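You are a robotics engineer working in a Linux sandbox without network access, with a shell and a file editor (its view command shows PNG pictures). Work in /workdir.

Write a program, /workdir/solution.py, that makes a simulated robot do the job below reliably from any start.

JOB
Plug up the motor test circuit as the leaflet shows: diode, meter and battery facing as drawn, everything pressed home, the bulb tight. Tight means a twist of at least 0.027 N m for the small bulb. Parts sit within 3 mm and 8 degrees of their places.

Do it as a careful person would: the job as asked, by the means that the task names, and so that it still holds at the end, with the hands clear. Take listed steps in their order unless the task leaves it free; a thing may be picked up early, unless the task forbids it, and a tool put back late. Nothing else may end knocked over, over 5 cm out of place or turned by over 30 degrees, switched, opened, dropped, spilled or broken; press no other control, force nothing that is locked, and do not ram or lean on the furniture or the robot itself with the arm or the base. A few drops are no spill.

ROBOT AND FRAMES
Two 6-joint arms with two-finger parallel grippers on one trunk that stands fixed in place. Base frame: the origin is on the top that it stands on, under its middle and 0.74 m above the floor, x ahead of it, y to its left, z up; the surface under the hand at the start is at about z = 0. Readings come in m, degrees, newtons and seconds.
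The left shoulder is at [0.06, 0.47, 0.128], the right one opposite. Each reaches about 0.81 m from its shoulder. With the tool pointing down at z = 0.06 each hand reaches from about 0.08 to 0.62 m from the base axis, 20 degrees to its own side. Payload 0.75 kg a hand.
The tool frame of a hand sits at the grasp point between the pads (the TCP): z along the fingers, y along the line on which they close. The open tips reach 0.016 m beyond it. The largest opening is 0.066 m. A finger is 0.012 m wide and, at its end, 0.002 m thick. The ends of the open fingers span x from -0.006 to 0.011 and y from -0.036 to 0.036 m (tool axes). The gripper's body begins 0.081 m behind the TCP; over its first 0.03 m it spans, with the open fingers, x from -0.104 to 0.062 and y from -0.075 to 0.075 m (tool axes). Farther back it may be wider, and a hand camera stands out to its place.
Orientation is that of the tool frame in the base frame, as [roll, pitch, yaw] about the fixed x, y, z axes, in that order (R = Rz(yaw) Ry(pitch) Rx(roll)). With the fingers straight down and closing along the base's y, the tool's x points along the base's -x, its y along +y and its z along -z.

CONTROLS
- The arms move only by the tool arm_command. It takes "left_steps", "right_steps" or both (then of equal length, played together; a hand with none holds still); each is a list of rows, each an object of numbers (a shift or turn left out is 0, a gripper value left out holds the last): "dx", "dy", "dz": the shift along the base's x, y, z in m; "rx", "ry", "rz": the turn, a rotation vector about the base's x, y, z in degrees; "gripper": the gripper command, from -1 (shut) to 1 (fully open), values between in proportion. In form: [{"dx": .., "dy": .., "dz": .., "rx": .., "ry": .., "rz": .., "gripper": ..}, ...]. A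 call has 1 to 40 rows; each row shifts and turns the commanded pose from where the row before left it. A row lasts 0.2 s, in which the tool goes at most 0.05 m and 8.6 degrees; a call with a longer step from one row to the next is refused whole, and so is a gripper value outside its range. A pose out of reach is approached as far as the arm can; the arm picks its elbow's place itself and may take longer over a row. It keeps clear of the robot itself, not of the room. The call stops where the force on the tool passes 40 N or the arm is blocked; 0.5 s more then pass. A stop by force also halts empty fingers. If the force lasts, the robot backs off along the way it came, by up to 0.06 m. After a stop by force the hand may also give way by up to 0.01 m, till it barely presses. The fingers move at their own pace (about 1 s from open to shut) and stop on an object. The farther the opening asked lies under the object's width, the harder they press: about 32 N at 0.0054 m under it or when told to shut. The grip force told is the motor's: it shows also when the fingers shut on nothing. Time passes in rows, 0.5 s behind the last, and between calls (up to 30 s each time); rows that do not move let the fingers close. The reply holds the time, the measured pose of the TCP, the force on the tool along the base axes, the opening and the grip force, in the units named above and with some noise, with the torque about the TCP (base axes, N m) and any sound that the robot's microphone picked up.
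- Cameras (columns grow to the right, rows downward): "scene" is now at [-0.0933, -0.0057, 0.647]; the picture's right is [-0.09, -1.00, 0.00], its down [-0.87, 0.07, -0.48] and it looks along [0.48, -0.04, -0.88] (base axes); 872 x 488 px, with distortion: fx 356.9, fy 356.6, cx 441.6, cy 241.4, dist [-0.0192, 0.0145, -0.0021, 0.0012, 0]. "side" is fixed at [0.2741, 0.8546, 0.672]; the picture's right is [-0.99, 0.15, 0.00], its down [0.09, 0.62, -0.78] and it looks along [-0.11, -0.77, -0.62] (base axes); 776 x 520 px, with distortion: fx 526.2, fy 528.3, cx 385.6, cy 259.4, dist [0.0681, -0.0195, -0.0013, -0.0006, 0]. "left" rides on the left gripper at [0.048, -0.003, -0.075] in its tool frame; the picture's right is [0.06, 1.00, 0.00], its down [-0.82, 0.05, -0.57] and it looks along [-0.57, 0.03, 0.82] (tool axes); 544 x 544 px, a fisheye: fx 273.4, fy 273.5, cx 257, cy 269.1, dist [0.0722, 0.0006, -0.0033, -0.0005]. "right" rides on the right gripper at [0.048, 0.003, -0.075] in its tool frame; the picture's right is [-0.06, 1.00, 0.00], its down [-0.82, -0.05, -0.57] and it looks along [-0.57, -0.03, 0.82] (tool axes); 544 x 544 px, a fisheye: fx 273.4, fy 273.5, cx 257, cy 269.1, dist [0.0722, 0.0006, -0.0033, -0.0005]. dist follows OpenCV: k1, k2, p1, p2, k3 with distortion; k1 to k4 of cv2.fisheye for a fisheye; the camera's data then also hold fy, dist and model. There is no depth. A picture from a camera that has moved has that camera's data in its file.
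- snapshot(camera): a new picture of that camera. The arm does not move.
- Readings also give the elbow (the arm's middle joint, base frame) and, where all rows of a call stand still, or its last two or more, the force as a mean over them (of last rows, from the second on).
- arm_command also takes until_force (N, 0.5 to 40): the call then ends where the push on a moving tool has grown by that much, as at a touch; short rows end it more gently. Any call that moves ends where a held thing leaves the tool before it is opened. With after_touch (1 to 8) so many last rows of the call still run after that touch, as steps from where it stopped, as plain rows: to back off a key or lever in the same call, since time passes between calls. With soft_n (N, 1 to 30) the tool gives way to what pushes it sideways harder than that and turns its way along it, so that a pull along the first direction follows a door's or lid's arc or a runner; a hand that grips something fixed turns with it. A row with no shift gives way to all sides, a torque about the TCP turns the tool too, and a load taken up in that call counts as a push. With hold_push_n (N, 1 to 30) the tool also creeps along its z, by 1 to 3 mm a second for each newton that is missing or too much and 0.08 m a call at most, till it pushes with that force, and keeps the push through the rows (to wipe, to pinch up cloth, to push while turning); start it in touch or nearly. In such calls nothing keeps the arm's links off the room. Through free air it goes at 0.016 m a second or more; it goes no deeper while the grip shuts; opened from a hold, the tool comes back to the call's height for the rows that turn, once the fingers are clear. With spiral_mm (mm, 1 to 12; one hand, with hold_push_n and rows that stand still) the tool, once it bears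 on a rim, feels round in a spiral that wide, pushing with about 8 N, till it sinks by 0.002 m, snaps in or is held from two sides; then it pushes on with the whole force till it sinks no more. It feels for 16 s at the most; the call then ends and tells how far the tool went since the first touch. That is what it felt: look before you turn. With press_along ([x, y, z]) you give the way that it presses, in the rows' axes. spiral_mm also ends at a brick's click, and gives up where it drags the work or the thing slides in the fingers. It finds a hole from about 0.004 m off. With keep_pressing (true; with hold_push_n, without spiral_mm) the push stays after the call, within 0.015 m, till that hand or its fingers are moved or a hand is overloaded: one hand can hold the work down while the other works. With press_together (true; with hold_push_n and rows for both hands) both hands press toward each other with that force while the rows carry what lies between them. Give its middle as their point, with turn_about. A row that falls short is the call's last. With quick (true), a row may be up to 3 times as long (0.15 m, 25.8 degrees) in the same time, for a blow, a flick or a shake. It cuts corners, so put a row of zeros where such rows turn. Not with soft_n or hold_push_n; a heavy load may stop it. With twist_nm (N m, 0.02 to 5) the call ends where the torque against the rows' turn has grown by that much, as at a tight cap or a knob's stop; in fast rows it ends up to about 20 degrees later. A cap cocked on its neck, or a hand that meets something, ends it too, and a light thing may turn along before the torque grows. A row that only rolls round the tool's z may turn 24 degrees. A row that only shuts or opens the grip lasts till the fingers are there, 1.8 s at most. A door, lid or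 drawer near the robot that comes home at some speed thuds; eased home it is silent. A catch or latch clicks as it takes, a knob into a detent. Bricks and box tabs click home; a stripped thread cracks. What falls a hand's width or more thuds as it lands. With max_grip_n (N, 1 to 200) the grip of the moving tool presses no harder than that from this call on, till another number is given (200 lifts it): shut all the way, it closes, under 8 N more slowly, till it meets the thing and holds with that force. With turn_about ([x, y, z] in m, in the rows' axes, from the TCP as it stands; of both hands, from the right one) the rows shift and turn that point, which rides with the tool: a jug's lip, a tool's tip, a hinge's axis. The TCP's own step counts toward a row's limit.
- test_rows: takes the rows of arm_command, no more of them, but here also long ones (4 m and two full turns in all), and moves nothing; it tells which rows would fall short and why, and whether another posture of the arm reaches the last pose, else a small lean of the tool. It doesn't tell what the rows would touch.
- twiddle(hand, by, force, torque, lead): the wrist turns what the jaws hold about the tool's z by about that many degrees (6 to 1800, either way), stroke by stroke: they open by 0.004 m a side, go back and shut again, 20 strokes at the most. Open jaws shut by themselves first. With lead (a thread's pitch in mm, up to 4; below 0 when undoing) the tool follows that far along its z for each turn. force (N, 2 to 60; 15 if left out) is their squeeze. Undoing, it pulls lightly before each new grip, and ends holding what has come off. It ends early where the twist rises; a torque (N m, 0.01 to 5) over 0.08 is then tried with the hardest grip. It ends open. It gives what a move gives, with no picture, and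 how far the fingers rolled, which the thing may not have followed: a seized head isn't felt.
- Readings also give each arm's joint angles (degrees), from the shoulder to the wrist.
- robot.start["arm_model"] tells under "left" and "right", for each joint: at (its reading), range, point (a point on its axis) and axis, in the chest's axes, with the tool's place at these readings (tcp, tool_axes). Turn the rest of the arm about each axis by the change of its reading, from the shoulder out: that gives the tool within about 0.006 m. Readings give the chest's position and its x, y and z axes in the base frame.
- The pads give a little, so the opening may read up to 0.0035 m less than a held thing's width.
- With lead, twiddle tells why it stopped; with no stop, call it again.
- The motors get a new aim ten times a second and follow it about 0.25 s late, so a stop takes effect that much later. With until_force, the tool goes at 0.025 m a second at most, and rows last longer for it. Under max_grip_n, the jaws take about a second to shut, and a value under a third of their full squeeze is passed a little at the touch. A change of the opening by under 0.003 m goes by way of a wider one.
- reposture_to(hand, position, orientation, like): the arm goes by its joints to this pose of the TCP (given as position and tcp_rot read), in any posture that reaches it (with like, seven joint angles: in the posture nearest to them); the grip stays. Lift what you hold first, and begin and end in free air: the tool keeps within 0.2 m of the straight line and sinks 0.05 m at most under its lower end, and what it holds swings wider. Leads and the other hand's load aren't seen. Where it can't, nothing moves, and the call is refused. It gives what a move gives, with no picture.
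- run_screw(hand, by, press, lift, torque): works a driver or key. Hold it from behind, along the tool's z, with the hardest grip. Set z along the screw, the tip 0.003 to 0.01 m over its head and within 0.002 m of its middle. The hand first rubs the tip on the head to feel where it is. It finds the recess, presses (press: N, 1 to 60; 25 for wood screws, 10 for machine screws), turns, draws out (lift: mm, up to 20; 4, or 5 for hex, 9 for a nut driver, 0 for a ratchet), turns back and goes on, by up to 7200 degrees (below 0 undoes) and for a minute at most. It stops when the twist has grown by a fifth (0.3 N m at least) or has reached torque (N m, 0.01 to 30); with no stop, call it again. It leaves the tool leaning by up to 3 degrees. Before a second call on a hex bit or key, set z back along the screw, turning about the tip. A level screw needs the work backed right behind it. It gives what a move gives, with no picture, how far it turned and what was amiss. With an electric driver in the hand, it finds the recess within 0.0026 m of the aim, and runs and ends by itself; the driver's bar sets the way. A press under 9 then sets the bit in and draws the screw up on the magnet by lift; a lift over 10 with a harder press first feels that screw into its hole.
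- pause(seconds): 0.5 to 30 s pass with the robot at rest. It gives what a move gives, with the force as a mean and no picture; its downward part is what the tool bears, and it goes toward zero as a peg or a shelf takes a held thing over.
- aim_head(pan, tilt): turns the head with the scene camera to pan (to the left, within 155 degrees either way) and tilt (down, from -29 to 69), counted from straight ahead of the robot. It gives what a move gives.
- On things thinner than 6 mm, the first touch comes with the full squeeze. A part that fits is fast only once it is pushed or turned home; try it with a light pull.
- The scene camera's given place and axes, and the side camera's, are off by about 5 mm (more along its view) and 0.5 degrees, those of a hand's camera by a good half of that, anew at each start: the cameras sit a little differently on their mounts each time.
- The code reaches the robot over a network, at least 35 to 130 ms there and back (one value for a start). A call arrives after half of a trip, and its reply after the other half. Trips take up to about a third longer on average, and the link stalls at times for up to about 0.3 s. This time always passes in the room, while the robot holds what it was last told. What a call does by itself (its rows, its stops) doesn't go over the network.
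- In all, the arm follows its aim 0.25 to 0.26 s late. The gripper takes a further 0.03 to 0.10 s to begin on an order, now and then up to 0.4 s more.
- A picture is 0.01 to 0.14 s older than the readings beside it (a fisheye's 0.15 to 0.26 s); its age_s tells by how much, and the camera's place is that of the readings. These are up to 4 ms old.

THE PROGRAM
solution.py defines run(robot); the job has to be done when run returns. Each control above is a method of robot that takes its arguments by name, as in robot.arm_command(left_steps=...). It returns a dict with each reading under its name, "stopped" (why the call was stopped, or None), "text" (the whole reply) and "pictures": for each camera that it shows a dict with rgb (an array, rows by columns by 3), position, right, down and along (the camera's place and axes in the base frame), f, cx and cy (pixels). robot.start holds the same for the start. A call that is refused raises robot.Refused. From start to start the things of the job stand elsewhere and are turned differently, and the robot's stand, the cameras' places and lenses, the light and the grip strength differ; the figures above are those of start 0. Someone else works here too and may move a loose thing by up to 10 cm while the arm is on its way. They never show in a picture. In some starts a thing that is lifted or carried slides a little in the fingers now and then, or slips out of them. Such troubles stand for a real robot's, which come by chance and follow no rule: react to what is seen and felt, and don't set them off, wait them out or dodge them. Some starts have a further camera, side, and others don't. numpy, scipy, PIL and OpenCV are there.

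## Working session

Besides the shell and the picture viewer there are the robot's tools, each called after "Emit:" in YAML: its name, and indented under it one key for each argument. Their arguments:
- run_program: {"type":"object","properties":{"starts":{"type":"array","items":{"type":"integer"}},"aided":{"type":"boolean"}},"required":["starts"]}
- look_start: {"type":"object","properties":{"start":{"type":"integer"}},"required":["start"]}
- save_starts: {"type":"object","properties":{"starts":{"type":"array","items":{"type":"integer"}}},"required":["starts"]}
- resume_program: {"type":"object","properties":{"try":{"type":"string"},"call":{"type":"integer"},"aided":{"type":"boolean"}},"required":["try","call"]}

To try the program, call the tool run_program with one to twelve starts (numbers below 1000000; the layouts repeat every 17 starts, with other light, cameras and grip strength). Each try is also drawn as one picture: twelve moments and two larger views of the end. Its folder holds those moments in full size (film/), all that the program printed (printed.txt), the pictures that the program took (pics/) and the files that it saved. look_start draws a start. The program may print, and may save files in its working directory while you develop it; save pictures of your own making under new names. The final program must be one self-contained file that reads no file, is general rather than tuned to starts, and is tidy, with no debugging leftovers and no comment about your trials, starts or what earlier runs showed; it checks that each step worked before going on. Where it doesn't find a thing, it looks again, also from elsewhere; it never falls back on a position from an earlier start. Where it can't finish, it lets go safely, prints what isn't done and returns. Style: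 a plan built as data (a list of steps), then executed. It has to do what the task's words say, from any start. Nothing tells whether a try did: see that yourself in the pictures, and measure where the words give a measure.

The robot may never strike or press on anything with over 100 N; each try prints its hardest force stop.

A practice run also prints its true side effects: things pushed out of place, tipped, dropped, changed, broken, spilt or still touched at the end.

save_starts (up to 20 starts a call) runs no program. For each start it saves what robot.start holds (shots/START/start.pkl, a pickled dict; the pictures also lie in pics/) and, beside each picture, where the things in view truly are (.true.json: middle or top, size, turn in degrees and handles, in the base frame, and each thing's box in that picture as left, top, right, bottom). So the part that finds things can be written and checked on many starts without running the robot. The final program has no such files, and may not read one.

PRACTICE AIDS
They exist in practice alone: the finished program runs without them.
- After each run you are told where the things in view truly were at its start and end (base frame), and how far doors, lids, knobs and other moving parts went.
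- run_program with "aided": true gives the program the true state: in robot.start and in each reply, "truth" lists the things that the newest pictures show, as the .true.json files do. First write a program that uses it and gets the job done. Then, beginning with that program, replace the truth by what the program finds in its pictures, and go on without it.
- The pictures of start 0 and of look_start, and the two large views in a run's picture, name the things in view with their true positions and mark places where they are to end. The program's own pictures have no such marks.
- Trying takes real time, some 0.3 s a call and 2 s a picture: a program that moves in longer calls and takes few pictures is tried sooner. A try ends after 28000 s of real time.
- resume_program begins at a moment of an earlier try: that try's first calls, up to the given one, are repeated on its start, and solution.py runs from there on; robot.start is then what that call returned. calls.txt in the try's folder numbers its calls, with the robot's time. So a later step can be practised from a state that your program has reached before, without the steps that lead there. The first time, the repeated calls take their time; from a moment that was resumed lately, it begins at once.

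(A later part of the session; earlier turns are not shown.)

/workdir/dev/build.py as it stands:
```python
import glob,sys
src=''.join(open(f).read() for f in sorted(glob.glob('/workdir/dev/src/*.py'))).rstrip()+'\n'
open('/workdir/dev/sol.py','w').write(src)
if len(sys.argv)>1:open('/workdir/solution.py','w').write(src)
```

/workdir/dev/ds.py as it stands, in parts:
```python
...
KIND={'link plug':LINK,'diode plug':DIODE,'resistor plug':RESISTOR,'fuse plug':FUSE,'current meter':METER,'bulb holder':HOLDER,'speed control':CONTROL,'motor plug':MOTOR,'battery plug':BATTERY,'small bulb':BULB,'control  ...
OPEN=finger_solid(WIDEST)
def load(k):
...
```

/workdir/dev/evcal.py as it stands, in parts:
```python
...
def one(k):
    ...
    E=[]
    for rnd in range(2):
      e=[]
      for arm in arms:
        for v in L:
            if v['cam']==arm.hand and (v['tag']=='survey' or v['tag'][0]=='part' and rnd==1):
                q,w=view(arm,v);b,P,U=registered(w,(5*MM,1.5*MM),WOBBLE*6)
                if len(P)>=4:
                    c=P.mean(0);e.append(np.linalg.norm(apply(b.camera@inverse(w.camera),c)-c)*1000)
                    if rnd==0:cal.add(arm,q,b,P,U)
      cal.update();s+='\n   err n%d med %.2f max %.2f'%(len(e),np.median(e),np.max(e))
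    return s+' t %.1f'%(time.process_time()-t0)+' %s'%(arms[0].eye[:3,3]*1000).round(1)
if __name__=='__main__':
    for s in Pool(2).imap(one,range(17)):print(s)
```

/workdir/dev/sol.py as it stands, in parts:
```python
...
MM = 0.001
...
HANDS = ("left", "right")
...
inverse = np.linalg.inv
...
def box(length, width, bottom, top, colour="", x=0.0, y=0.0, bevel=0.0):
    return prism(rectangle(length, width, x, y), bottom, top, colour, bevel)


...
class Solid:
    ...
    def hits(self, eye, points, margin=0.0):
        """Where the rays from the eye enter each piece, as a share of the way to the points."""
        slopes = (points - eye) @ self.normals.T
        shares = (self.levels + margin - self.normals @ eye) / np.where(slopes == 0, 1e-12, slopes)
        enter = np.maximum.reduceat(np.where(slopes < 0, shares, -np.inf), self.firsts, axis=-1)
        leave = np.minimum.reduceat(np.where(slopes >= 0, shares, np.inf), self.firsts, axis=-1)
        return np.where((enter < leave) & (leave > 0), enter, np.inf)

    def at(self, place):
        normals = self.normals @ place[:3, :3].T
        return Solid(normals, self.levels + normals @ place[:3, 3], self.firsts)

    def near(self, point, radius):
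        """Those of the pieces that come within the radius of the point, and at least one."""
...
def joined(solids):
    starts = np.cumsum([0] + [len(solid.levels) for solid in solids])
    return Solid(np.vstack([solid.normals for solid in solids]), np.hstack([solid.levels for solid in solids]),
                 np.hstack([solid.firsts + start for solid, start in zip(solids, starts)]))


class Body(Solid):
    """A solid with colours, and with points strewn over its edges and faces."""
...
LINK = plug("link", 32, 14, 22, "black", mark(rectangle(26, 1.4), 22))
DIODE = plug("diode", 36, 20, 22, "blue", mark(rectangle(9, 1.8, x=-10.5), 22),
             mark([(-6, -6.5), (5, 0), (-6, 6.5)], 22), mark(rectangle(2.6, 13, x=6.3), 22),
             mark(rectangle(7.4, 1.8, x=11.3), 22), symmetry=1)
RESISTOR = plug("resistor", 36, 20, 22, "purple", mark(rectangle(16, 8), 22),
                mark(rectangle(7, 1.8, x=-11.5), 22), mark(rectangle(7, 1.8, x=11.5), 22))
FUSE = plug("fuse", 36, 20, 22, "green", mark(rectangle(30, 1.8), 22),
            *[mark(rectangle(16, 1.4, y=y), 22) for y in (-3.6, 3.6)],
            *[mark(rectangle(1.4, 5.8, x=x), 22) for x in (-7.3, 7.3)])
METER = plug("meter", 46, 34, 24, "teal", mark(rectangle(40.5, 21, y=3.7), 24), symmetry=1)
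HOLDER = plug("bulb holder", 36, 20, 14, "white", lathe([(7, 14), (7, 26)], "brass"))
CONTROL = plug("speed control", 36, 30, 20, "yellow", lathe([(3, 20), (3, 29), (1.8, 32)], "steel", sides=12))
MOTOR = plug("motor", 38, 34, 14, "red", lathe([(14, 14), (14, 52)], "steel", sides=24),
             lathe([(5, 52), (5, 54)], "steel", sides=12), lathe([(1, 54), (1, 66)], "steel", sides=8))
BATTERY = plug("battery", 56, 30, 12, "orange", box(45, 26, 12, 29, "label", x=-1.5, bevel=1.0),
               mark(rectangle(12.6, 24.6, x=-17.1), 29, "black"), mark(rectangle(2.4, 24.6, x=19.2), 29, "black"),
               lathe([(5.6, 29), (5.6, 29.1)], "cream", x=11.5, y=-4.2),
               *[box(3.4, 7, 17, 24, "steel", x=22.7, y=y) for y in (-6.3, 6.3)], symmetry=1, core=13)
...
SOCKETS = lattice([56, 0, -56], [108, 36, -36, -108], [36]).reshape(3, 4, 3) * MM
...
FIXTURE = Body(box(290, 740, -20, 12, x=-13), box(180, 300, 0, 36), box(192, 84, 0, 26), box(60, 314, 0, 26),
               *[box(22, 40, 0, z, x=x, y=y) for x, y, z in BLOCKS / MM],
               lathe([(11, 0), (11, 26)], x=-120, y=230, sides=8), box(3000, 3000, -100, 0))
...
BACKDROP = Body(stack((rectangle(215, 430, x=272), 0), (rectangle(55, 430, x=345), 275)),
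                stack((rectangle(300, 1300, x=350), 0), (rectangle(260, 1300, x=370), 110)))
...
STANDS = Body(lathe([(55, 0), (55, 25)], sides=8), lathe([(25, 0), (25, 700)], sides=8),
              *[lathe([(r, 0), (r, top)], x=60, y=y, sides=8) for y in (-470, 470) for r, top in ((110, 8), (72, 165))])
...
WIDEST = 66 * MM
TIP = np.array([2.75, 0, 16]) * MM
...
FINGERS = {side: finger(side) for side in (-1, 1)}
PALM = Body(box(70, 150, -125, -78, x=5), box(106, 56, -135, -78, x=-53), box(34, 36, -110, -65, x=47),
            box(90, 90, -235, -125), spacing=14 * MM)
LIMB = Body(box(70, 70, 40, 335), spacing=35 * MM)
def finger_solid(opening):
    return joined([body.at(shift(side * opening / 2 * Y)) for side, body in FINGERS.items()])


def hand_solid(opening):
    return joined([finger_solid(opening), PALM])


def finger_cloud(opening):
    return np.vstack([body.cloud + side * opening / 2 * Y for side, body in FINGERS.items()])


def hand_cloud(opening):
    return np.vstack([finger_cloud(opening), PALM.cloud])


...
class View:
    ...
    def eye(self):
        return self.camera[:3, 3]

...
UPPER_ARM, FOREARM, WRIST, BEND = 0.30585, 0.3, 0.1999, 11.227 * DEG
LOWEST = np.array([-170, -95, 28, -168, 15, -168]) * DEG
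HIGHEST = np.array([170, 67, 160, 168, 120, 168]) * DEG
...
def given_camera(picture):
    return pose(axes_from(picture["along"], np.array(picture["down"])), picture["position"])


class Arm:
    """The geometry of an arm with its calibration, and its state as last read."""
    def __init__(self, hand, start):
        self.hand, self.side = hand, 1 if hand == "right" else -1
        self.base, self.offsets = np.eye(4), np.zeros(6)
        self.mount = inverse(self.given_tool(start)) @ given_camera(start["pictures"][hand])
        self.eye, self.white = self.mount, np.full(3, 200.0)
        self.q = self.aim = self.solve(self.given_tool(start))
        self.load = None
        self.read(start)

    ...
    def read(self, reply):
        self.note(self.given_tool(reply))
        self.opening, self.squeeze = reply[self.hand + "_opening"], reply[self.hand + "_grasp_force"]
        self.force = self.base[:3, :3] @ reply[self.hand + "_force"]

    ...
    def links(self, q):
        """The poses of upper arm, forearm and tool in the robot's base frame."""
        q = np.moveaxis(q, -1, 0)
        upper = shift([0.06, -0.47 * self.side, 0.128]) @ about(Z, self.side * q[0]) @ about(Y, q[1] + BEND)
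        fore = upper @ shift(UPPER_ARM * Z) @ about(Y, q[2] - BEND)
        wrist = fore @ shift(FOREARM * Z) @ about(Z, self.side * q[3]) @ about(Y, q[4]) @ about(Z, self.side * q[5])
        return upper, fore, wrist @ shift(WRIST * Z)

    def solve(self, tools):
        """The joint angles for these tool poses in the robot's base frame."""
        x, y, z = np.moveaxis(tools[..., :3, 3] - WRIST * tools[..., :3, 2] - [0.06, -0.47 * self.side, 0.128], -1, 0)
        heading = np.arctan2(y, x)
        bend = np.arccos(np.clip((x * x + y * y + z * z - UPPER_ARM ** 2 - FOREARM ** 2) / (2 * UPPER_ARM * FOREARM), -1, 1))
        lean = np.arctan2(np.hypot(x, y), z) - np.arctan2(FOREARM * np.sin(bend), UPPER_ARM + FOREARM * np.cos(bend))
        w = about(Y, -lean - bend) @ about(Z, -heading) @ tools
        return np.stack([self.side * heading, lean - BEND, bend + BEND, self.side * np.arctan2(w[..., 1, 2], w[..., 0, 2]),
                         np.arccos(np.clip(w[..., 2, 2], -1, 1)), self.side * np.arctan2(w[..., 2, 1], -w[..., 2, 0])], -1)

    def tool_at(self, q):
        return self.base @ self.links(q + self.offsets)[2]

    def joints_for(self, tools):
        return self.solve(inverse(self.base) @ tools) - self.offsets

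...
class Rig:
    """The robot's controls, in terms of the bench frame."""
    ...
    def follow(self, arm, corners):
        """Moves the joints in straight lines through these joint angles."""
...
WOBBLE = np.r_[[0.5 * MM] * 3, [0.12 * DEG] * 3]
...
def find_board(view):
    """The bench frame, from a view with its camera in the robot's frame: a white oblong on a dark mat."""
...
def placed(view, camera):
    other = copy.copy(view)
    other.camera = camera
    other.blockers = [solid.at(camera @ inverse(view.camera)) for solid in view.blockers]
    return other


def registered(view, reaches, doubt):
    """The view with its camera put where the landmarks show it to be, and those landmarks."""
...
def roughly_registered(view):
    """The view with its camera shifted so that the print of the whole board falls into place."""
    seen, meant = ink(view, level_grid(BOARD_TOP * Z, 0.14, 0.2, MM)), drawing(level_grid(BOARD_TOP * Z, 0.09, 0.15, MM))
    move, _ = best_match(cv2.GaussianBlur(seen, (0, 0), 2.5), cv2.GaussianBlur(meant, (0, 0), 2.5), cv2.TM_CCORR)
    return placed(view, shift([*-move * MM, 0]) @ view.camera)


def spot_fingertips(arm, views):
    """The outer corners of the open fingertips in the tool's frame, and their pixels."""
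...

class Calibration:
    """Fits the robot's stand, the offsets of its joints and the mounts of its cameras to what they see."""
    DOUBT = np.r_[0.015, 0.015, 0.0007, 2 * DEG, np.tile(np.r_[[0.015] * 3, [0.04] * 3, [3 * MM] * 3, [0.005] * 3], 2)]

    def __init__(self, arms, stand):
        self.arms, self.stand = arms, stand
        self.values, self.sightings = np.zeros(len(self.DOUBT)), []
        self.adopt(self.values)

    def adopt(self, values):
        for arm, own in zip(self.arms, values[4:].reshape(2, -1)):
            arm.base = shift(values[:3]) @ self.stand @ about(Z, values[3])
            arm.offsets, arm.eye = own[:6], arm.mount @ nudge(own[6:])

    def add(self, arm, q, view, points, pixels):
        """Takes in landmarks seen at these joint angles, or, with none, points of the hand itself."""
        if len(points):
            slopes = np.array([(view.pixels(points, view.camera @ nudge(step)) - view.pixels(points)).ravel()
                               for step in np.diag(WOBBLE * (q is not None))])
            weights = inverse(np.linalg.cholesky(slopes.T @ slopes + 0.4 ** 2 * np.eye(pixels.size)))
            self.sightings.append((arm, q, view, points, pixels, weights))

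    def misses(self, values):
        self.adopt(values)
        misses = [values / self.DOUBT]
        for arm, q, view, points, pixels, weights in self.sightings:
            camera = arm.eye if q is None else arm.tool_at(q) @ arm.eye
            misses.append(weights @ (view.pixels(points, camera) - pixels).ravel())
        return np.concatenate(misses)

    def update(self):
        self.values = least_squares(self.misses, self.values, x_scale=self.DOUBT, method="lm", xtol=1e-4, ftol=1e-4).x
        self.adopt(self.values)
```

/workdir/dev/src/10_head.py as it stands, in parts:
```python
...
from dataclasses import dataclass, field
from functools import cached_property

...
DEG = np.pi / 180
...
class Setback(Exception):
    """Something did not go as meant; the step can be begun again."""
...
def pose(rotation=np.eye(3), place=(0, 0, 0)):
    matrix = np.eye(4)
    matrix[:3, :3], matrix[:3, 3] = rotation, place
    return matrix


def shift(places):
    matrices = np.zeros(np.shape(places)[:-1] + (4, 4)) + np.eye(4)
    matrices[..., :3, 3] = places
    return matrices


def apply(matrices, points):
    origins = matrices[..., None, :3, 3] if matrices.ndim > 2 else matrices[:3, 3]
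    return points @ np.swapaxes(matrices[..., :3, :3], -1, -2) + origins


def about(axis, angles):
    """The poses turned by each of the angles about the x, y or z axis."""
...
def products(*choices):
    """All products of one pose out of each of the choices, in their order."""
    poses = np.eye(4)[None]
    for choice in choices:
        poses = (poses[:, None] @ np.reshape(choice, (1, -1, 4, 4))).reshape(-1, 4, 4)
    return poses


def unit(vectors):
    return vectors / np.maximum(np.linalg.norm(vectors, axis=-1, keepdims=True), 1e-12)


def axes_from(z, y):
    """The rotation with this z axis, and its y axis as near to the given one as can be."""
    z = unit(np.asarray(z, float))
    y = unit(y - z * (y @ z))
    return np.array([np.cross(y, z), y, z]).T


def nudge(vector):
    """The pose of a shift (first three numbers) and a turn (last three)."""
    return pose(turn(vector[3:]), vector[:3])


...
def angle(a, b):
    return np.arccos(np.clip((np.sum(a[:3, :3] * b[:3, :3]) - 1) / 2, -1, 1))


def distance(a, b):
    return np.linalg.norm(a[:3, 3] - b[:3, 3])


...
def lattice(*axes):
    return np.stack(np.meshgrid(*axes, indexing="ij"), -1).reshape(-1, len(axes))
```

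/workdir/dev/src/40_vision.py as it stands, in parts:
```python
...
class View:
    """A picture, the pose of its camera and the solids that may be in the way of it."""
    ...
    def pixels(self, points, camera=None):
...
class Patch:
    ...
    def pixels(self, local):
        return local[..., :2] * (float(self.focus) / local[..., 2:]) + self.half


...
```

```bash
cd /workdir/dev; python3 - <<'E'
s=open('evcal.py').read()
s=s.replace("e.append(np.linalg.norm(apply(b.camera@inverse(w.camera),c)-c)*1000)","e.append(np.linalg.norm(apply(b.camera@inverse(w.camera),c)-c)*1000);E.append(np.r_[k,rnd,arm.side,c*1000,(apply(b.camera@inverse(w.camera),c)-c)*1000,len(P),np.degrees(q)])")
s=s.replace("return s+' t %.1f'%(time.process_time()-t0)+' %s'%(arms[0].eye[:3,3]*1000).round(1)","return E")
s=s.replace("for s in Pool(2).imap(one,range(17)):print(s)","pickle.dump(np.array(sum(Pool(2).map(one,range(17)),[])),open('/tmp/E.pkl','wb'))")
open('evcal2.py','w').write(s)
E
python3 evcal2.py; python3 - <<'E'
import pickle,numpy as np
np.set_printoptions(suppress=True,linewidth=200,precision=2)
E=pickle.load(open('/tmp/E.pkl','rb'))
for rnd in(0,1):
  for lo,hi in((-400,-250),(-250,-150),(-150,150),(150,250),(250,400)):
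    m=(E[:,1]==rnd)&(E[:,4]>lo)&(E[:,4]<hi)
    if m.any():print(rnd,lo,hi,m.sum(),E[m,6:9].mean(0),E[m,6:9].std(0))
m=(E[:,1]==1)&(E[:,0]==5);print(E[m][:,2:].round(1))
E
```

```text
0 -400 -250 34 [0.03 0.05 0.41] [2.02 0.66 0.98]
0 -250 -150 33 [0.01 0.28 0.22] [1.05 0.57 0.5 ]
0 -150 150 1 [-0.67  0.12 -0.54] [0. 0. 0.]
0 150 250 34 [-0.1   0.18 -0.03] [0.84 0.58 0.55]
0 250 400 31 [-0.19  0.12  0.2 ] [1.23 0.66 0.98]
1 -400 -250 108 [-0.13 -0.05  0.03] [0.9  0.69 0.57]
1 -250 -150 78 [-0.16 -0.03  0.1 ] [0.62 0.69 0.43]
1 -150 150 75 [ 0.05 -0.1  -0.11] [0.91 0.73 0.51]
1 150 250 81 [ 0.06 -0.09 -0.08] [0.67 0.68 0.35]
1 250 400 118 [-0.13 -0.16 -0.08] [0.86 0.79 0.59]
[[  -1.    55.2  241.6   29.6   -0.8   -0.3    0.6   10.    30.5   15.3   82.     0.8   83.9   30.6]
 [  -1.    66.7  290.    28.    -1.6   -0.4    0.5    6.    10.     5.4   94.8    0.8   81.1    9.9]
 [  -1.   -26.7  290.    28.    -1.    -0.7    0.4    6.    28.   -24.2  123.6    0.7   80.5   28.1]
 [  -1.   -32.8  186.7   31.2   -0.4    0.1   -0.2   10.    58.1   -3.8  104.4   -0.    79.1   58.1]
 [  -1.   -37.3  -36.    36.     1.5    0.2   -0.2    6.    72.2   25.7   78.3    1.    76.3   -0.3]
 [  -1.   -56.    36.    36.     1.8   -1.4   -0.6    4.    68.4   15.7   97.9    1.    69.5  -80.7]
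 [  -1.   -35.6    2.4   36.     1.5   -0.1   -0.3   11.    68.3   16.1   92.7    1.3   71.8   -1. ]
 [  -1.   -53.   169.    32.     0.8   -1.1   -0.6    4.    59.2   -0.3  116.8    1.1   65.2  -81. ]
 [  -1.   -20.3  108.2   33.7    0.7    0.1   -0.6   14.    59.     1.1  112.2    1.4   66.6   -1.3]
 [  -1.    37.5  263.8   28.     0.7   -2.4    1.9    8.    26.2   35.1   68.1   -0.5   79.  -148.6]
 [  -1.   -15.   290.    28.    -0.    -1.    -0.3    6.    25.9  -14.   133.9    1.1   62.6  -81.9]
 [  -1.    34.   284.    28.    -1.4    0.2    0.2   10.    26.   -13.6  130.1    1.5   63.4   -2.1]
 [  -1.   -50.   275.    28.     0.    -1.1   -0.4    4.    12.4  -19.   138.3    1.1   62.9  -81.1]
 [  -1.    43.3  271.1   28.    -0.7   -0.9    0.1    9.     7.6    6.4  112.4    1.2   62.7  -80.9]
 [   1.    55.2 -241.6   29.6   -1.    -0.3   -0.6   10.    30.9   16.2   81.3    0.2   84.    31. ]
 [   1.    66.7 -290.    28.    -1.9   -0.5   -1.1    6.    10.6    4.9   96.4    0.5   79.9   10.6]
 [   1.   -26.7 -290.    28.    -1.3    0.1   -1.     6.    28.4  -24.   124.7    0.4   79.5   28.4]
 [   1.   -34.  -204.    30.     0.3    0.6    0.1    8.    58.1   -3.5  105.2   -0.2   78.4   58.3]
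 [   1.   -36.  -103.3   33.6    0.3    1.1    1.1   10.    64.2    0.3  115.     0.8   64.    -0.5]
 [   1.   -50.  -275.    28.     0.1    1.7   -0.7    4.    50.1  -11.1  130.3    1.    62.6  -80.9]
 [   1.   -27.2 -208.2   31.2   -0.6    0.6   -0.2   10.    50.   -10.8  126.5    0.8   64.3   -1. ]
 [   1.    66.7 -260.    28.    -1.2    0.4   -0.7    6.    10.9   17.6   97.3    1.1   67.8  -81. ]
 [   1.     6.  -266.    28.    -1.7    1.1   -1.2   10.     8.1   -5.   125.5    1.    61.6  -81.6]
 [   1.    35.6 -268.9   28.    -1.6    0.9   -1.     9.     7.6    2.8  118.7    0.9   60.4  -81. ]
 [   1.   -15.  -320.    28.    -1.7    1.1   -0.9    4.     3.4  -14.1  135.2    1.2   60.6  -81.2]
 [   1.    55.  -320.    28.    -1.9    0.9   -1.5    4.    -1.8   -0.3  122.     1.2   60.   -81.4]]
```

```bash
cd /workdir/dev; cat > evcal3.py <<'E'
from ds import *
from multiprocessing import Pool
def gather(k):
    L=pickle.load(open(f'/workdir/data/s{k}.pkl','rb'));st=pickle.load(open(f'/workdir/shots/{k}/start.pkl','rb'));O=L[0]['O']
    for v in L:v['pic']['rgb']=cv2.imdecode(v['pic']['rgb'],1)
    arms=[Arm(h,st) for h in HANDS]
    F=find_board(View(L[0]['pic'],given_camera(L[0]['pic']),[200]*3))
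    cal=Calibration(arms,inverse(F))
    def view(arm,v):
        q=arm.solve(given_camera(v['pic'])@inverse(arm.mount));T=arm.tool_at(q);return q,View(v['pic'],T@arm.eye,arm.white,[OPEN.at(T)])
    for arm in arms:
        vs=[]
        for v in L:
            if v['cam']==arm.hand and v['tag']=='board':
                q,w=view(arm,v);w,P,U=registered(roughly_registered(w),(8*MM,4*MM,1.5*MM),WOBBLE*30)
                if len(P)>=6:cal.add(arm,q,w,P,U);vs.append(w)
                if len(vs)==1:cal.update()
        cal.update();P,U=spot_fingertips(arm,vs);w=placed(vs[0],arm.eye);cal.add(arm,None,w,P,U);cal.update()
    for arm in arms:
        for v in L:
            if v['cam']==arm.hand and (v['tag']=='survey' or v['tag'][0]=='part'):
                q,w=view(arm,v);b,P,U=registered(w,(5*MM,1.5*MM),WOBBLE*6)
                if len(P)>=4:cal.add(arm,q,b,P,U)
    cal.update()
    for s in cal.sightings:s[2].rgb=None;s[2].blockers=()
    return cal
def feats(arm,q):
    up,fo,to=arm.links(q);e=fo[:3,3];w=to[:3,3]-WRIST*to[:3,2];s=up[:3,3];u=up[:3,0]*[1,1,0];u=np.array([np.cos(arm.side*q[0]),np.sin(arm.side*q[0]),0]);c=w+.08*to[:3,2]
    g2=((e-s)@u*1.0+(w-s)@u*1.0+(c-s)@u*.8);g3=((w-e)@u*.7+(c-e)@u*.8);a5=(fo@about(Z,arm.side*q[3]))[:3,1]
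    return np.array([0,g2,g3,arm.side*np.cross(c-w,-Z)@fo[:3,2]*8,np.cross(c-w,-Z)@a5*8,0])
V={'none':(1,lambda a,q,p:(q,np.eye(4)),1),
   'gain':(6,lambda a,q,p:(q+p*(q-[.7,0,1.7,0,1.3,0]),np.eye(4)),.01),
   'sin':(12,lambda a,q,p:(q+p[:6]*np.sin(q)+p[6:]*np.cos(q),np.eye(4)),.01),
   'sin2':(12,lambda a,q,p:(q+p[:6]*np.sin(2*q)+p[6:]*np.cos(2*q),np.eye(4)),.005),
   'base':(6,lambda a,q,p:(q,shift([.06,-.47*a.side,.128])@nudge(p*[1,1,1,4,4,4])@shift([-.06,.47*a.side,-.128])),.003),
   'grav':(6,lambda a,q,p:(q+p*feats(a,q),np.eye(4)),.02)}
def one(k):
    cal=gather(k);out=[]
    for name,(n,f,sd) in V.items():
        def m(x):
            cal.adopt(x[:28]);r=[x[:28]/cal.DOUBT,x[28:]/sd]
            for arm,q,view,P,U,W in cal.sightings:
                if q is None:C=arm.eye
                else:
                    q2,B=f(arm,q,x[28:].reshape(2,-1)[int(arm.side>0)]);C=arm.base@B@arm.links(q2+arm.offsets)[2]@arm.eye
                r.append(W@(view.pixels(P,C)-U).ravel())
            return np.concatenate(r)
        r=least_squares(m,np.r_[cal.values,np.zeros(2*n)],x_scale=np.r_[cal.DOUBT,[sd]*2*n],method='lm',xtol=1e-4,ftol=1e-4);out.append((2*r.cost,r.x[28:]))
    return out
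if __name__=='__main__':
    R=Pool(2).map(one,range(0,17,2));print(list(V))
    for r in R:print(np.round([x[0] for x in r]),(r[1][1]*1000).round(),(r[5][1]*1000).round())
E
time python3 evcal3.py
```

```text
['none', 'gain', 'sin', 'sin2', 'base', 'grav']
[94. 86. 85. 85. 85. 91.] [ 0. -1. -1. -1.  0. -0.  2.  0. -2. -2. -4.  0.] [-0.  1. -4.  2. -5. -0.  0.  2. -5.  5.  4.  0.]
[243. 202. 196. 196. 181. 237.] [ 3. -3. -5. -2. -5.  0.  5.  4. -2. -1. -4.  1.] [-0.  1. -5.  5.  2. -0. -0.  5. -5.  4.  3.  0.]
[110. 101.  99.  99.  86. 107.] [ 2. -1.  0. -1. -1.  0.  2.  1. -2. -2. -4.  1.] [ -0.  -1. -10.   3.   1.   0.  -0.   2.  -3.   4.   3.   0.]
[103.  88.  87.  88.  81.  99.] [-3.  1.  4.  2.  4. -0. -1. -1.  1. -1. -0.  0.] [ -0.  -2. -11.  -5.  -6.   0.   0.  -2.  -3.   2.   2.   0.]
[111. 107. 105. 104. 103. 108.] [ 1. -1. -1.  1.  1. -0.  1.  2. -0.  2. -2.  0.] [-0. -1. 13. -1.  0. -0. -0.  3. -4. -3.  2.  0.]
[123. 110. 108. 107.  95. 117.] [ 2. -1. -1.  1.  2.  0.  2.  3. -0. -2. -1.  0.] [ 0. -2. 15. -1. -1. -0. -0.  3.  0.  5.  1.  0.]
[129. 121. 119. 117.  91. 127.] [-2. -1.  1. -1.  0. -1. -2. -1. -0. -2. -1. -0.] [ -0.  -0. -11.   1.  -3.  -0.   0.   1.  -5.   3.   1.   0.]
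[121. 116. 113. 112. 110. 119.] [ 0.  3.  1. -1.  3. -0.  0.  1. -1. -1. -2. -0.] [ 0.  1.  8.  2. -3.  0. -0.  2. -2.  2. -0.  0.]
[200. 153. 151. 149. 115. 195.] [ 3. -4. -4. -1. -3.  0.  6.  2. -4. -3. -5.  0.] [-0. -1.  1.  3. -1.  0. -0.  3. -4.  6.  4.  0.]
real	0m46.878s
user	1m22.255s
sys	0m1.530s
```

```bash
cd /workdir/dev; python3 - <<'E'
s=open('evcal3.py').read()
a=s.index("V={'none'");b=s.index("def one(k)")
s=s[:a]+'''V={'none':(1,lambda a,q,p:(q,np.eye(4)),1),
   'base':(6,lambda a,q,p:(q,shift([.06,-.47*a.side,.128])@nudge(p*[1,1,1,4,4,4])@shift([-.06,.47*a.side,-.128])),.003),
   'bshift':(3,lambda a,q,p:(q,shift(p)),.003),
   'blocks':(2,lambda a,q,p:(q,np.eye(4)),.003),
   }
'''+s[b:]
s=s.replace("                r.append(W@","                if name=='blocks' and q is not None:P=np.where(P[:,2:]<.03,apply(nudge(np.r_[x[28:31],0,0,x[31]*4]),P),P)\n                r.append(W@")
s=s.replace("(r[1][1]*1000).round(),(r[5][1]*1000).round()","(r[1][1]*1000).round(1),(r[2][1]*1000).round(1),(r[3][1]*1000).round(1)")
open('evcal3.py','w').write(s)
E
time python3 evcal3.py
```

```text
['none', 'base', 'bshift', 'blocks']
[94. 85. 87. 93.] [ 0.9  0.6 -0.3 -0.8 -0.9  1.3 -0.5 -0.7  1.1 -0.3  0.1  1.2] [ 1.3  0.6 -0.1 -0.9 -0.7  1.1] [-0.  0.  0.  0.]
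[243. 181. 186. 233.] [ 0.3  2.   0.5 -0.7  0.1  1.8 -0.5 -1.9  1.7 -0.4  0.9 -0.4] [ 0.5  2.   0.2 -0.7 -1.9  1.5] [-0.2  0.1  0.2  0. ]
[110.  86. 102. 109.] [-0.1  0.4  1.2  0.1  1.2  0.   0.1 -0.5  1.5 -0.4 -0.7 -0.1] [-0.   0.4  0.5  0.  -0.6  2.1] [-0.1 -0.  -0.   0.1]
[103.  81.  83. 102.] [ 0.4 -1.2 -0.8  0.6  0.5 -0.2  0.   1.3  0.8 -0.5  0.8  0.8] [ 0.5 -1.1 -0.7 -0.   1.2  0.6] [ 0.1  0.  -0.1  0. ]
[111. 103. 108. 110.] [-0.1  0.3 -0.5  0.2  0.2  0.4 -0.1 -0.2  0.5  0.2 -1.  -0.4] [-0.1  0.2 -0.6 -0.1 -0.2  0.9] [-0.  0. -0.  0.]
[123.  95. 102. 120.] [-0.2  0.8 -1.3 -0.7  0.6  0.3  0.4 -1.   0.4  0.3 -0.4 -1.1] [-0.3  0.7 -1.8  0.5 -0.9  0.5] [-0.1  0.   0.2  0.1]
[129.  91. 111. 123.] [ 0.5 -1.   0.9  0.7 -0.2 -0.1 -0.4  1.1  0.4 -0.2 -1.4  1.4] [ 0.7 -0.9  1.4 -0.5  0.9  1.2] [ 0.1 -0.  -0.3  0.1]
[121. 110. 115. 120.] [-0.2  0.4 -0.2  0.1  0.2  0.6 -0.1 -0.7  1.4  0.3  0.7 -0.8] [-0.3  0.4 -0.3 -0.  -0.7  1. ] [-0.   0.   0.1 -0. ]
[200. 115. 131. 192.] [ 0.2  2.5  0.1 -0.7  1.1  2.  -0.6 -2.   1.4  0.4 -0.6 -0.7] [ 0.5  2.4 -0.8 -0.8 -1.9  1.6] [-0.2  0.1  0.2  0. ]
real	0m30.925s
user	0m53.779s
sys	0m1.423s
```

```bash
cd /workdir/dev; python3 - <<'E'
p='src/55_calib.py';s=open(p).read()
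old=s[s.index('class Calibration:'):]
s=s.replace(old,'''class Calibration:
    """Fits an arm's stand, the offsets of its joints and the mount of its camera to what that sees."""
    DOUBT = np.r_[0.012, 0.012, 0.0015, [0.005] * 3, 0.04, 0.015, 0.015, [0.04] * 3, [3 * MM] * 3, [0.005] * 3]

    def __init__(self, arm, stand):
        self.arm, self.stand = arm, stand
        self.values, self.sightings = np.zeros(len(self.DOUBT)), []
        self.adopt(self.values)

    def adopt(self, values):
        arm = self.arm
        arm.base = self.stand @ shift(arm.shoulder) @ nudge(values[:6]) @ shift(-arm.shoulder)
        arm.offsets, arm.eye = values[6:12], arm.mount @ nudge(values[12:])

    def add(self, q, view, points, pixels):
        """Takes in landmarks seen at these joint angles, or, with none, points of the hand itself."""
        if len(points):
            slopes = np.array([(view.pixels(points, view.camera @ nudge(step)) - view.pixels(points)).ravel()
                               for step in np.diag(WOBBLE * (q is not None))])
            weights = inverse(np.linalg.cholesky(slopes.T @ slopes + 0.4 ** 2 * np.eye(pixels.size)))
            self.sightings.append((q, view, points, pixels, weights))
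            self.values = least_squares(self.misses, self.values, x_scale=self.DOUBT, method="lm", ftol=1e-3).x
            self.adopt(self.values)

    def misses(self, values):
        self.adopt(values)
        misses = [values / self.DOUBT]
        for q, view, points, pixels, weights in self.sightings:
            camera = self.arm.eye if q is None else self.arm.tool_at(q) @ self.arm.eye
            misses.append(weights @ (view.pixels(points, camera) - pixels).ravel())
        return np.concatenate(misses)


''')
open(p,'w').write(s)
p='src/50_arm.py';s=open(p).read()
s=s.replace('''        self.base, self.offsets = np.eye(4), np.zeros(6)
''','''        self.shoulder = np.array([0.06, -0.47 * self.side, 0.128])
        self.base, self.offsets = np.eye(4), np.zeros(6)
''').replace('shift([0.06, -0.47 * self.side, 0.128])','shift(self.shoulder)').replace('- [0.06, -0.47 * self.side, 0.128], -1','- self.shoulder, -1')
open(p,'w').write(s)
E
cat > src/60_space.py <<'E'
# ---------------------------------------------------------------- getting about

# No loose part reaches above this level; the hands travel over it.
CLUTTER = Body(box(3000, 3000, -100, 72))
DOWN = about(Y, np.pi)


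@dataclass(eq=False)
class Part:
    """A part and its pose: on the bench or, while it is held, in the tool's frame."""
    kind: Kind
    place: np.ndarray

    @property
    def core(self):
        return apply(self.place, self.kind.core)

    @property
    def solid(self):
        return self.kind.body.at(self.place)


class Space:
    """What stands on the bench, and ways for the arms that keep clear of it."""

    def __init__(self, rig, stand):
        self.rig = rig
        self.furniture = joined([BACKDROP, STANDS.at(stand)])
        self.loose, self.seated = [], []

    def obstacles(self, without=()):
        return joined([FIXTURE, self.furniture, *[p.solid for p in self.loose + self.seated if p not in without]])

    def skyline(self):
        return joined([CLUTTER, self.furniture, *[part.solid for part in self.seated]])

    def raised(self, arm, q):
        """These joint angles, or those that lift the hand straight up out of the clutter."""
        lift = CLUTTER.corners[:, 2].max() + 12 * MM - arm.cloud(q)[:, 2].min()
        return arm.joints_for(shift(lift * Z) @ arm.tool_at(q)) if lift > 0 else q

    def way(self, arm, goal):
        """Joint angles through which the arm gets to the goal, or None."""
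        other = self.rig.other(arm)
        obstacles = joined([self.skyline(), other.solid(other.q)])
        last = arm.joints_for(goal)
        start, end = self.raised(arm, arm.q), self.raised(arm, last)

        def clear(a, b, shares=np.linspace(0, 1, 16)):
            cloud = arm.cloud(a + shares[:, None] * (b - a))
            gaps = obstacles.near(cloud.mean((0, 1)), np.ptp(cloud, axis=(0, 1)).max()).gaps(cloud).min(1)
            ends = np.minimum(gaps[0] + 30 * MM * shares, gaps[-1] + 30 * MM * (1 - shares))
            return np.all(gaps > np.minimum(15 * MM, 0.8 * ends - MM)) and gaps[1:-1].min() > 0

        detours = np.random.default_rng(0).normal(size=(80, 6)) * np.linspace(0.05, 0.6, 80)[:, None] * [1, 0.6, 0.6, 1, 0.6, 1]
        middles = np.clip((start + end) / 2 + detours, LOWEST, HIGHEST)
        ways = [[]] + [[arm.joints_for(shift(lift * Z) @ arm.tool_at(q)) for q in (start, end)] for lift in (0.04, 0.09)]
        for middle in ways + [[q] for q in middles]:
            corners = [start, *middle, end]
            if all(np.all((q >= LOWEST) & (q <= HIGHEST)) for q in middle) and all(map(clear, corners, corners[1:])):
                corners = [arm.q, *corners, last]
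                return [b for a, b in zip(corners, corners[1:]) if b is not a]
        return None

    def travel(self, arm, goal):
        corners = self.way(arm, goal)
        if corners is None:
            self.park(self.rig.other(arm))
            corners = self.way(arm, goal)
        if corners is None:
            raise Setback(f"no free way for the {arm.hand} arm")
        self.rig.follow(arm, corners)

    def park(self, arm):
        goal = arm.base @ shift([0.27, -0.5 * arm.side, 0.28]) @ DOWN
        corners = self.way(arm, goal) if distance(arm.tool, goal) > 0.05 else None
        if corners:
            self.rig.follow(arm, corners)

    def viewpoints(self, arm, point):
        """Two tool poses, soon reached, from which the hand's camera sees the point from different sides."""
        leans = [np.eye(4), *about(X, [-0.3, 0.3]), *about(Y, [-0.5, -0.3, 0.25, 0.45])]
        tools = shift(point) @ products(about(Z, np.arange(12) * 30 * DEG), DOWN, leans, shift([-0.005, 0, -0.075]))
        lowest = apply(tools, finger_cloud(WIDEST)[::8])[..., 2].min(1)
        tools = shift(np.maximum(0.075 - lowest, 0)[:, None] * Z) @ tools
        obstacles = joined([self.furniture, *[part.solid for part in self.seated]])
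        q = arm.joints_for(tools)
        eyes = (tools @ arm.eye)[:, :3, 3]
        hidden = [joined([FIXTURE, obstacles]).hits(eye, point[None], 4 * MM).min() < 0.85 for eye in eyes]
        costs = arm.strain(tools) + 2.0 * np.array(hidden) + 1.5 * (1 - unit(eyes - point)[:, 2])
        costs[obstacles.gaps(apply(tools, hand_cloud(WIDEST)[::4])).min(1) < 18 * MM] = np.inf
        apart = np.arccos(np.clip(unit(eyes - point) @ unit(eyes - point).T, -1, 1))
        total = (costs + 0.15 * np.abs(q - arm.q).max(1))[:, None] + costs + 0.3 * np.abs(q[:, None] - q).max(2) \
            + 6 * np.maximum(36 * DEG - apart, 0)
        i, j = np.unravel_index(total.argmin(), total.shape)
        return total[i, j], [tools[i], tools[j]]


E
cat > src/70_grasp.py <<'E'
# ---------------------------------------------------------------- grasps and routes

PAD = lattice(np.arange(-8, 18.1, 1.0), [0], np.arange(-10, 15.6, 1.5)) * MM
PAD_DEPTH = -np.max((PAD + 0.2 * MM * Y) @ FINGERS[1].normals[:6].T - FINGERS[1].levels[:6], 1, initial=-1,
                    where=np.abs(FINGERS[1].normals[:6, 1]) < 0.5)
PAD, PAD_DEPTH = PAD[PAD_DEPTH > 0], PAD_DEPTH[PAD_DEPTH > 0]
PASS_COST = 2.0
PASS_GAPE = 5 * MM


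@dataclass(eq=False)
class Grasp:
    """The tool's pose in the part's frame, the width held, the middle of the contact and a cost."""
    tool: np.ndarray
    width: float
    contact: np.ndarray
    cost: float = 0.0


@dataclass(eq=False)
class Hold:
    """An arm's grasp on a part in a given pose, and how far each finger opens from the part there."""
    arm: Arm
    grasp: Grasp
    place: np.ndarray
    gape: float = PASS_GAPE
    cost: float = 0.0

    @property
    def tool(self):
        return self.place @ self.grasp.tool

    @property
    def opening(self):
        return min(self.grasp.width + 2 * self.gape, WIDEST)


def piece_grasps(kind, piece, closing):
    """The grasps that close on one piece of a part along one direction."""
    solid = Body(piece)
    width = np.ptp(solid.corners @ closing)
    sideways = np.sum(np.abs(solid.normals @ closing) > 0.99) and np.ptp(solid.corners[:, 0]) > 20 * MM
    offsets = lattice([-5, 0, 5] if sideways else [0], [0], [-7.5, -5, -2.5, 0, 3]) * MM - (TIP - 6 * MM * Z)
    facing = pose(axes_from(-Z if abs(closing[2]) < 0.5 else Y, closing), solid.middle)
    tools = products(facing, about(Y, np.arange(24) * 15 * DEG), about(Z, [0, np.pi]), shift(offsets))
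    touching = np.maximum(*[solid.gaps(apply(tools, PAD + side * (width / 2 - 0.4 * MM) * Y)) for side in (-1, 1)]) < 0
    others = [Body(other).cloud[::3] for other in kind.body.pieces if other is not piece and np.ptp(other.rings[..., 2]) > MM]
    gaps = np.ones(len(tools))
    for opening in (width, width + 2 * PASS_GAPE) if others else ():
        gaps = np.minimum(gaps, finger_solid(opening).gaps(apply(inverse(tools), np.vstack(others))).min(1))
    grasps = []
    for tool, touches, gap in zip(tools, touching, gaps):
        if touches.any() and PAD_DEPTH[touches].max() > 3 * MM and gap > 1.4 * MM:
            middle = PAD[touches].mean(0)
            spread = np.linalg.norm(PAD[touches] - middle, axis=1).mean()
            cost = 2 * max(1 - PAD_DEPTH[touches].max() / (7 * MM), 0) + max(1 - spread / (5.5 * MM), 0) \
                + np.linalg.norm(apply(tool, middle) - kind.core) / (30 * MM) + 0.5 * max(1 - gap / (4 * MM), 0)
            grasps.append(Grasp(tool, width, apply(tool, middle), cost))
    return grasps


@cache
def grasps_of(kind):
    closings = [X, Y] if kind.symmetry in (1, 2) else list(about(Z, np.arange(6) * 30 * DEG)[:, :3, 0])
    stout = [p for p in kind.body.pieces if np.ptp(p.rings, axis=(0, 1)).min() > 8 * MM and len(p.rings[0]) != 14]
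    return [grasp for piece in stout for closing in closings for grasp in piece_grasps(kind, piece, closing)]


def tightness(gaps, least, ample):
    """A cost that is nil for ample gaps, grows as they narrow and is infinite under the least."""
    return np.where(gaps < least, np.inf, 2.5 * np.clip((ample - gaps) / (ample - least), 0, 1) ** 2)


def bench_holds(arms, grasps, places, obstacles, most_lean=50 * DEG):
    """The holds, cheapest first, with which a part can be taken from or left at one of the places."""
    obstacles = obstacles.near(places[0][:3, 3], 0.25)
    close = obstacles.near(places[0][:3, 3], 0.1)
    holds = []
    for place in places:
        tools = place @ np.array([grasp.tool for grasp in grasps])
        leans = np.arccos(np.clip(-tools[:, 2, 2], -1, 1))
        strains = [np.max([arm.strain(t) for t in (tools, shift(0.06 * Z) @ tools, tools @ shift(-0.05 * Z))], 0) for arm in arms]
        for i in np.flatnonzero((leans < most_lean) & np.isfinite(strains).any(0)):
            grasp, tool = grasps[i], tools[i]
            cost = tightness(close.gaps(apply(tool, FINGERS[1].corners)).min(), -20 * MM, 0) \
                + tightness(obstacles.gaps(apply(tool, PALM.cloud[::3])).min(), 5 * MM, 20 * MM)
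            gapes = np.array([0, 2.5, 4, 6.5]) * MM
            gaps = np.minimum.accumulate([close.gaps(apply(tool, finger_cloud(grasp.width + 2 * g))).min() for g in gapes])
            costs = tightness(gaps[1:], 1.2 * MM, 5 * MM) + [1.0, 0.3, 0]
            cost += costs.min() + 1.2 * (leans[i] / (45 * DEG)) ** 2
            holds += [Hold(arm, grasp, place, gapes[1 + costs.argmin()], cost + strain[i])
                      for arm, strain in zip(arms, strains) if np.isfinite(cost + strain[i])]
    return sorted(holds, key=lambda hold: hold.cost + hold.grasp.cost)


def passing_costs(grasp, others):
    """How tight it is for a hand with this grasp and a hand with each of the others on the same part."""
    relative = inverse(grasp.tool) @ np.array([other.tool for other in others])
    widths = np.array([other.width for other in others])
    gaps = np.where(relative[:, 2, 2] < np.cos(55 * DEG), 1.0, -1.0)
    for width in set(widths):
        for extra, points in ((0, 9), (2 * PASS_GAPE, 2), (0, 2)):
            these = (widths == width) & (gaps > 2 * MM)
            for own, other, matrices in ((grasp.width, width, relative[these]), (width, grasp.width, inverse(relative[these]))):
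                cloud = np.vstack([finger_cloud(other + extra)[::points], PALM.cloud[::3 * points]])
                found = hand_solid(own + extra).gaps(apply(matrices, cloud))
                found[:, -len(PALM.cloud[::3 * points]):] -= 4 * MM
                gaps[these] = np.minimum(gaps[these], found.min(1, initial=1))
    return tightness(gaps, 2 * MM, 7 * MM)


MEETINGS = products(shift(lattice([-0.06, -0.01], [0], [0.19, 0.25])), about(Z, np.arange(-2, 3) * 18 * DEG),
                    about(X, np.arange(-2, 3) * 18 * DEG), about(Y, np.arange(24) * 15 * DEG))


def meeting(giver, held, taker, taken, skyline):
    """The cost and the part's pose of the best place for passing it from one grasp to the other."""
    left, right = (held, taken) if giver.hand == "left" else (taken, held)
    across = right.tool[:3, 2] - left.tool[:3, 2]
    frame = pose(axes_from(across, left.tool[:3, 2] + 0.01 * left.tool[:3, 0]), held.contact) @ about(X, np.pi / 2)
    places = MEETINGS @ inverse(frame)
    costs = np.zeros(len(places))
    for arm, grasp in ((giver, held), (taker, taken)):
        tools = places @ grasp.tool
        costs += np.maximum(arm.strain(tools), arm.strain(tools @ shift(-0.07 * Z)))
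        costs += 0.25 * (1 + tools[:, 2, 2]) + 0.04 * np.abs(arm.joints_for(tools)[:, 3:]).sum(1)
    for i in np.argsort(costs)[:40]:
        tools = [places[i] @ grasp.tool @ shift(-back * Z) for grasp in (held, taken) for back in (0, 0.07)]
        if np.isfinite(costs[i]) and skyline.gaps(apply(np.array(tools), hand_cloud(WIDEST)[::4])).min() > 15 * MM:
            return costs[i], places[i]
    return np.inf, None


def cheapest_route(kind, arms, starts, ends, skyline):
    """Holds that take a part from one of the starts to one of the ends, passing it twice at the most.

    The first is the start and the last the end; those between are where the other hand takes over.
    """
    def worth(hold):
        return hold.cost + hold.grasp.cost

    def other(arm):
        return arms[arm is arms[0]]

    def completed(chains):
        """Finds meeting places for the most promising chains: cost, start, grasps taken over and end."""
        for cost, start, grasps, end in sorted(chains, key=lambda chain: chain[0])[:14]:
            route = [start]
            for grasp in grasps:
                more, place = meeting(route[-1].arm, route[-1].grasp, other(route[-1].arm), grasp, skyline)
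                route.append(Hold(other(route[-1].arm), grasp, place))
                cost += more
            yield cost, route + [end]

    routes = [(np.inf, None)]
    routes += [(worth(a) + b.cost, [a, b]) for a in starts for b in ends if a.arm is b.arm and a.grasp is b.grasp]
    for passes in (1, 2):
        chains = []
        for arm in arms:
            firsts = [a for a in starts if a.arm is arm]
            lasts = [b for b in ends if (b.arm is arm) == (passes == 2)]
            if not (firsts and lasts) or worth(firsts[0]) + worth(lasts[0]) + passes * (PASS_COST + 0.5) > min(r[0] for r in routes):
                continue
            if passes == 1:
                for a in varied(firsts, 24):
                    costs = passing_costs(a.grasp, [b.grasp for b in lasts[:150]]) + [worth(b) for b in lasts[:150]]
                    chains += [(worth(a) + PASS_COST + costs[i], a, [lasts[i].grasp], lasts[i]) for i in np.argsort(costs)[:2]]
            else:
                middles = sorted(grasps_of(kind), key=lambda grasp: grasp.cost)[:600]
                firsts, lasts = varied(firsts, 6), varied(lasts, 6)
                tight = {hold: passing_costs(hold.grasp, middles) for hold in firsts + lasts}
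                for a, b in itertools.product(firsts, lasts):
                    costs = tight[a] + tight[b] + [grasp.cost for grasp in middles]
                    chains.append((worth(a) + worth(b) + 2 * PASS_COST + costs.min(), a, [middles[costs.argmin()], b.grasp], b))
        routes += completed([chain for chain in chains if np.isfinite(chain[0])])
    return min(routes, key=lambda route: route[0])


def varied(holds, count):
    """The cheapest of the holds, with those that are much like a cheaper one set back."""
    costs = [hold.cost + hold.grasp.cost + 0.25 * sum(angle(hold.grasp.tool, h.grasp.tool) < 20 * DEG for h in holds[:i])
             for i, hold in enumerate(holds[:100])]
    return [holds[i] for i in np.argsort(costs)[:count]]


E
sed -i 's/from functools import cached_property/from functools import cache, cached_property/' src/10_head.py
python3 build.py; cat > evplan.py <<'E'
from ds import *
from multiprocessing import Pool
FITS=pickle.load(open('/workdir/data/fits.pkl','rb'))
NAME={k.name:k for k in KIND.values()}
SEAT=[(LINK,0,3),(LINK,1,0),(LINK,1,3),(LINK,2,2),(DIODE,0,2),(RESISTOR,1,2),(METER,0,0),(HOLDER,1,1),(CONTROL,2,3),(FUSE,2,1),(MOTOR,0,1),(BATTERY,2,0)]
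class R:pass
def one(k):
    st=pickle.load(open(f'/workdir/shots/{k}/start.pkl','rb'));O=pickle.load(open(f'/workdir/data/s{k}.pkl','rb'))[0]['O']
    r=R();r.start=st;rig=Rig(r);stand=shift([-O[0,3],-O[1,3],0])
    for a in rig.arms:a.base=stand
    sp=Space(rig,stand);sp.loose=[Part(NAME[f['name']],f['place']) for f in FITS if f['k']==k];out=[]
    for kind,i,j in SEAT:
        goal=shift(SOCKETS[i,j])@about(Z,np.pi/2 if kind is DIODE else -np.pi/2)
        P=[p for p in sp.loose if p.kind is kind]
        if P:
            p=min(P,key=lambda p:abs(p.core[1]+goal[1,3]*3));t0=time.process_time();G=grasps_of(kind);t1=time.process_time()
            a=bench_holds(rig.arms,G,[p.place],sp.obstacles([p]));b=bench_holds(rig.arms,G,goal@about(Z,np.arange(kind.symmetry)*np.pi),sp.obstacles([p]));t2=time.process_time()
            c,route=cheapest_route(kind,rig.arms,a,b,sp.skyline());t3=time.process_time()
            s='%2d %-13s G%4d a%3d b%3d tilt%4d cost %.1f t %.1f %.1f %.1f '%(k,kind.name,len(G),len(a),len(b),np.degrees(np.arccos(p.place[2,2])),c,t1-t0,t2-t1,t3-t2)
            if route:s+=' '.join('%s/w%d/l%d/c%.1f+%.1f'%(h.arm.hand[0],h.grasp.width*1000+.5,np.degrees(np.arccos(-h.tool[2,2]*.99999)),h.grasp.cost,h.cost) for h in route)
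            out.append(s);sp.loose.remove(p)
        sp.seated.append(Part(kind,goal))
    return out
if __name__=='__main__':
    for o in Pool(2).imap(one,eval(sys.argv[1])):print('\n'.join(o))
E
python3 -c "
from sol import *
print(len(PAD),PAD_DEPTH.max(),len(FINGERS[1].cloud),len(PALM.cloud),len(LIMB.cloud))"; time python3 evplan.py "[0,1]"
```

```text
290 0.009918514156713347 410 425 80
 0 link          G1440 a 37 b506 tilt  90 cost 3.2 t 0.2 0.5 0.8 l/w32/l3/c0.5+0.3 r/w14/l45/c0.1+0.0 r/w14/l0/c0.1+0.0
 0 link          G1440 a 50 b670 tilt  88 cost 3.3 t 0.0 0.5 0.8 r/w32/l4/c0.5+0.4 l/w14/l47/c0.1+0.0 l/w14/l0/c0.1+0.0
 0 link          G1440 a 44 b676 tilt  90 cost 2.9 t 0.0 0.7 0.8 l/w32/l0/c0.5+0.0 r/w14/l46/c0.1+0.0 r/w14/l0/c0.1+0.0
 0 link          G1440 a120 b948 tilt  89 cost 2.9 t 0.0 0.9 0.8 r/w32/l0/c0.4+0.0 l/w14/l47/c0.1+0.0 l/w14/l0/c0.1+0.1
 0 diode         G1440 a165 b282 tilt 179 cost 3.4 t 0.1 0.5 0.4 r/w20/l0/c0.1+0.0 l/w36/l94/c0.1+0.0 l/w36/l30/c0.1+0.6
 0 resistor      G1440 a 83 b740 tilt  90 cost 3.6 t 0.1 1.3 0.7 r/w36/l14/c0.5+0.5 l/w20/l52/c0.1+0.0 l/w20/l15/c0.1+0.1
 0 meter         G1440 a199 b280 tilt  40 cost 1.7 t 0.1 0.4 0.0 l/w46/l4/c0.1+0.3 l/w46/l45/c0.1+1.2
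 0 bulb holder   G1497 a135 b555 tilt  90 cost 3.1 t 0.2 1.6 0.0 l/w36/l45/c0.5+1.2 l/w36/l45/c0.5+1.4
 0 speed control G1440 a 48 b708 tilt  89 cost 3.5 t 0.1 1.2 0.5 r/w36/l15/c0.2+0.1 l/w30/l53/c0.2+0.0 l/w30/l30/c0.2+0.5
 0 fuse          G1440 a253 b942 tilt 179 cost 3.1 t 0.1 1.6 0.8 l/w36/l0/c0.1+0.0 r/w20/l107/c0.1+0.0 r/w20/l0/c0.1+0.1
 0 motor         G2220 a131 b982 tilt  95 cost 3.0 t 0.4 2.5 0.4 r/w38/l5/c0.2+0.0 l/w34/l47/c0.5+0.0 l/w34/l0/c0.5+0.0
 0 battery       G1650 a178 b345 tilt  60 cost 2.2 t 0.3 1.0 0.0 l/w56/l30/c1.1+0.5 l/w56/l30/c1.1+0.5
 1 link          G1440 a 27 b618 tilt  90 cost 3.5 t 0.1 0.5 0.4 l/w32/l0/c0.4+0.7 r/w14/l46/c0.1+0.0 r/w14/l0/c0.1+0.0
 1 link          G1440 a241 b856 tilt   0 cost 0.4 t 0.0 0.8 0.0 r/w14/l15/c0.1+0.2 r/w14/l15/c0.1+0.1
 1 link          G1440 a  3 b734 tilt  89 cost inf t 0.0 1.1 0.3 
 1 link          G1440 a109 b880 tilt  89 cost 3.2 t 0.0 0.8 0.8 r/w32/l0/c0.5+0.0 l/w14/l47/c0.2+0.0 l/w14/l15/c0.2+0.1
 1 diode         G1440 a304 b309 tilt   2 cost 0.1 t 0.1 0.6 0.0 r/w36/l2/c0.1+0.0 r/w36/l0/c0.1+0.0
 1 resistor      G1440 a 81 b862 tilt  90 cost 2.8 t 0.1 1.5 0.8 r/w36/l0/c0.2+0.0 l/w20/l45/c0.1+0.0 l/w20/l15/c0.1+0.2
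 1 meter         G1440 a366 b378 tilt   0 cost 0.1 t 0.1 0.8 0.0 l/w46/l0/c0.1+0.0 l/w46/l0/c0.1+0.0
 1 bulb holder   G1497 a 47 b710 tilt  90 cost 3.2 t 0.3 1.6 0.5 l/w36/l0/c0.2+0.2 r/w20/l46/c0.5+0.0 r/w20/l0/c0.5+0.0
 1 speed control G1440 a  9 b656 tilt 143 cost 7.1 t 0.2 1.2 0.3 r/w36/l38/c0.7+3.1 l/w30/l91/c0.2+0.0 l/w30/l30/c0.2+0.6
 1 fuse          G1440 a143 b1028 tilt  90 cost 2.5 t 0.1 1.5 0.6 l/w36/l0/c0.2+0.0 r/w20/l45/c0.1+0.0 r/w20/l0/c0.1+0.0
 1 motor         G2220 a201 b1208 tilt  94 cost 3.1 t 0.6 2.7 0.8 r/w38/l4/c0.2+0.0 l/w34/l47/c0.5+0.0 l/w34/l15/c0.5+0.2
 1 battery       G1650 a378 b428 tilt   1 cost 0.4 t 0.4 1.1 0.0 l/w26/l1/c0.4+0.0 l/w26/l0/c0.4+0.0
real	0m21.579s
user	0m40.358s
sys	0m1.424s
```

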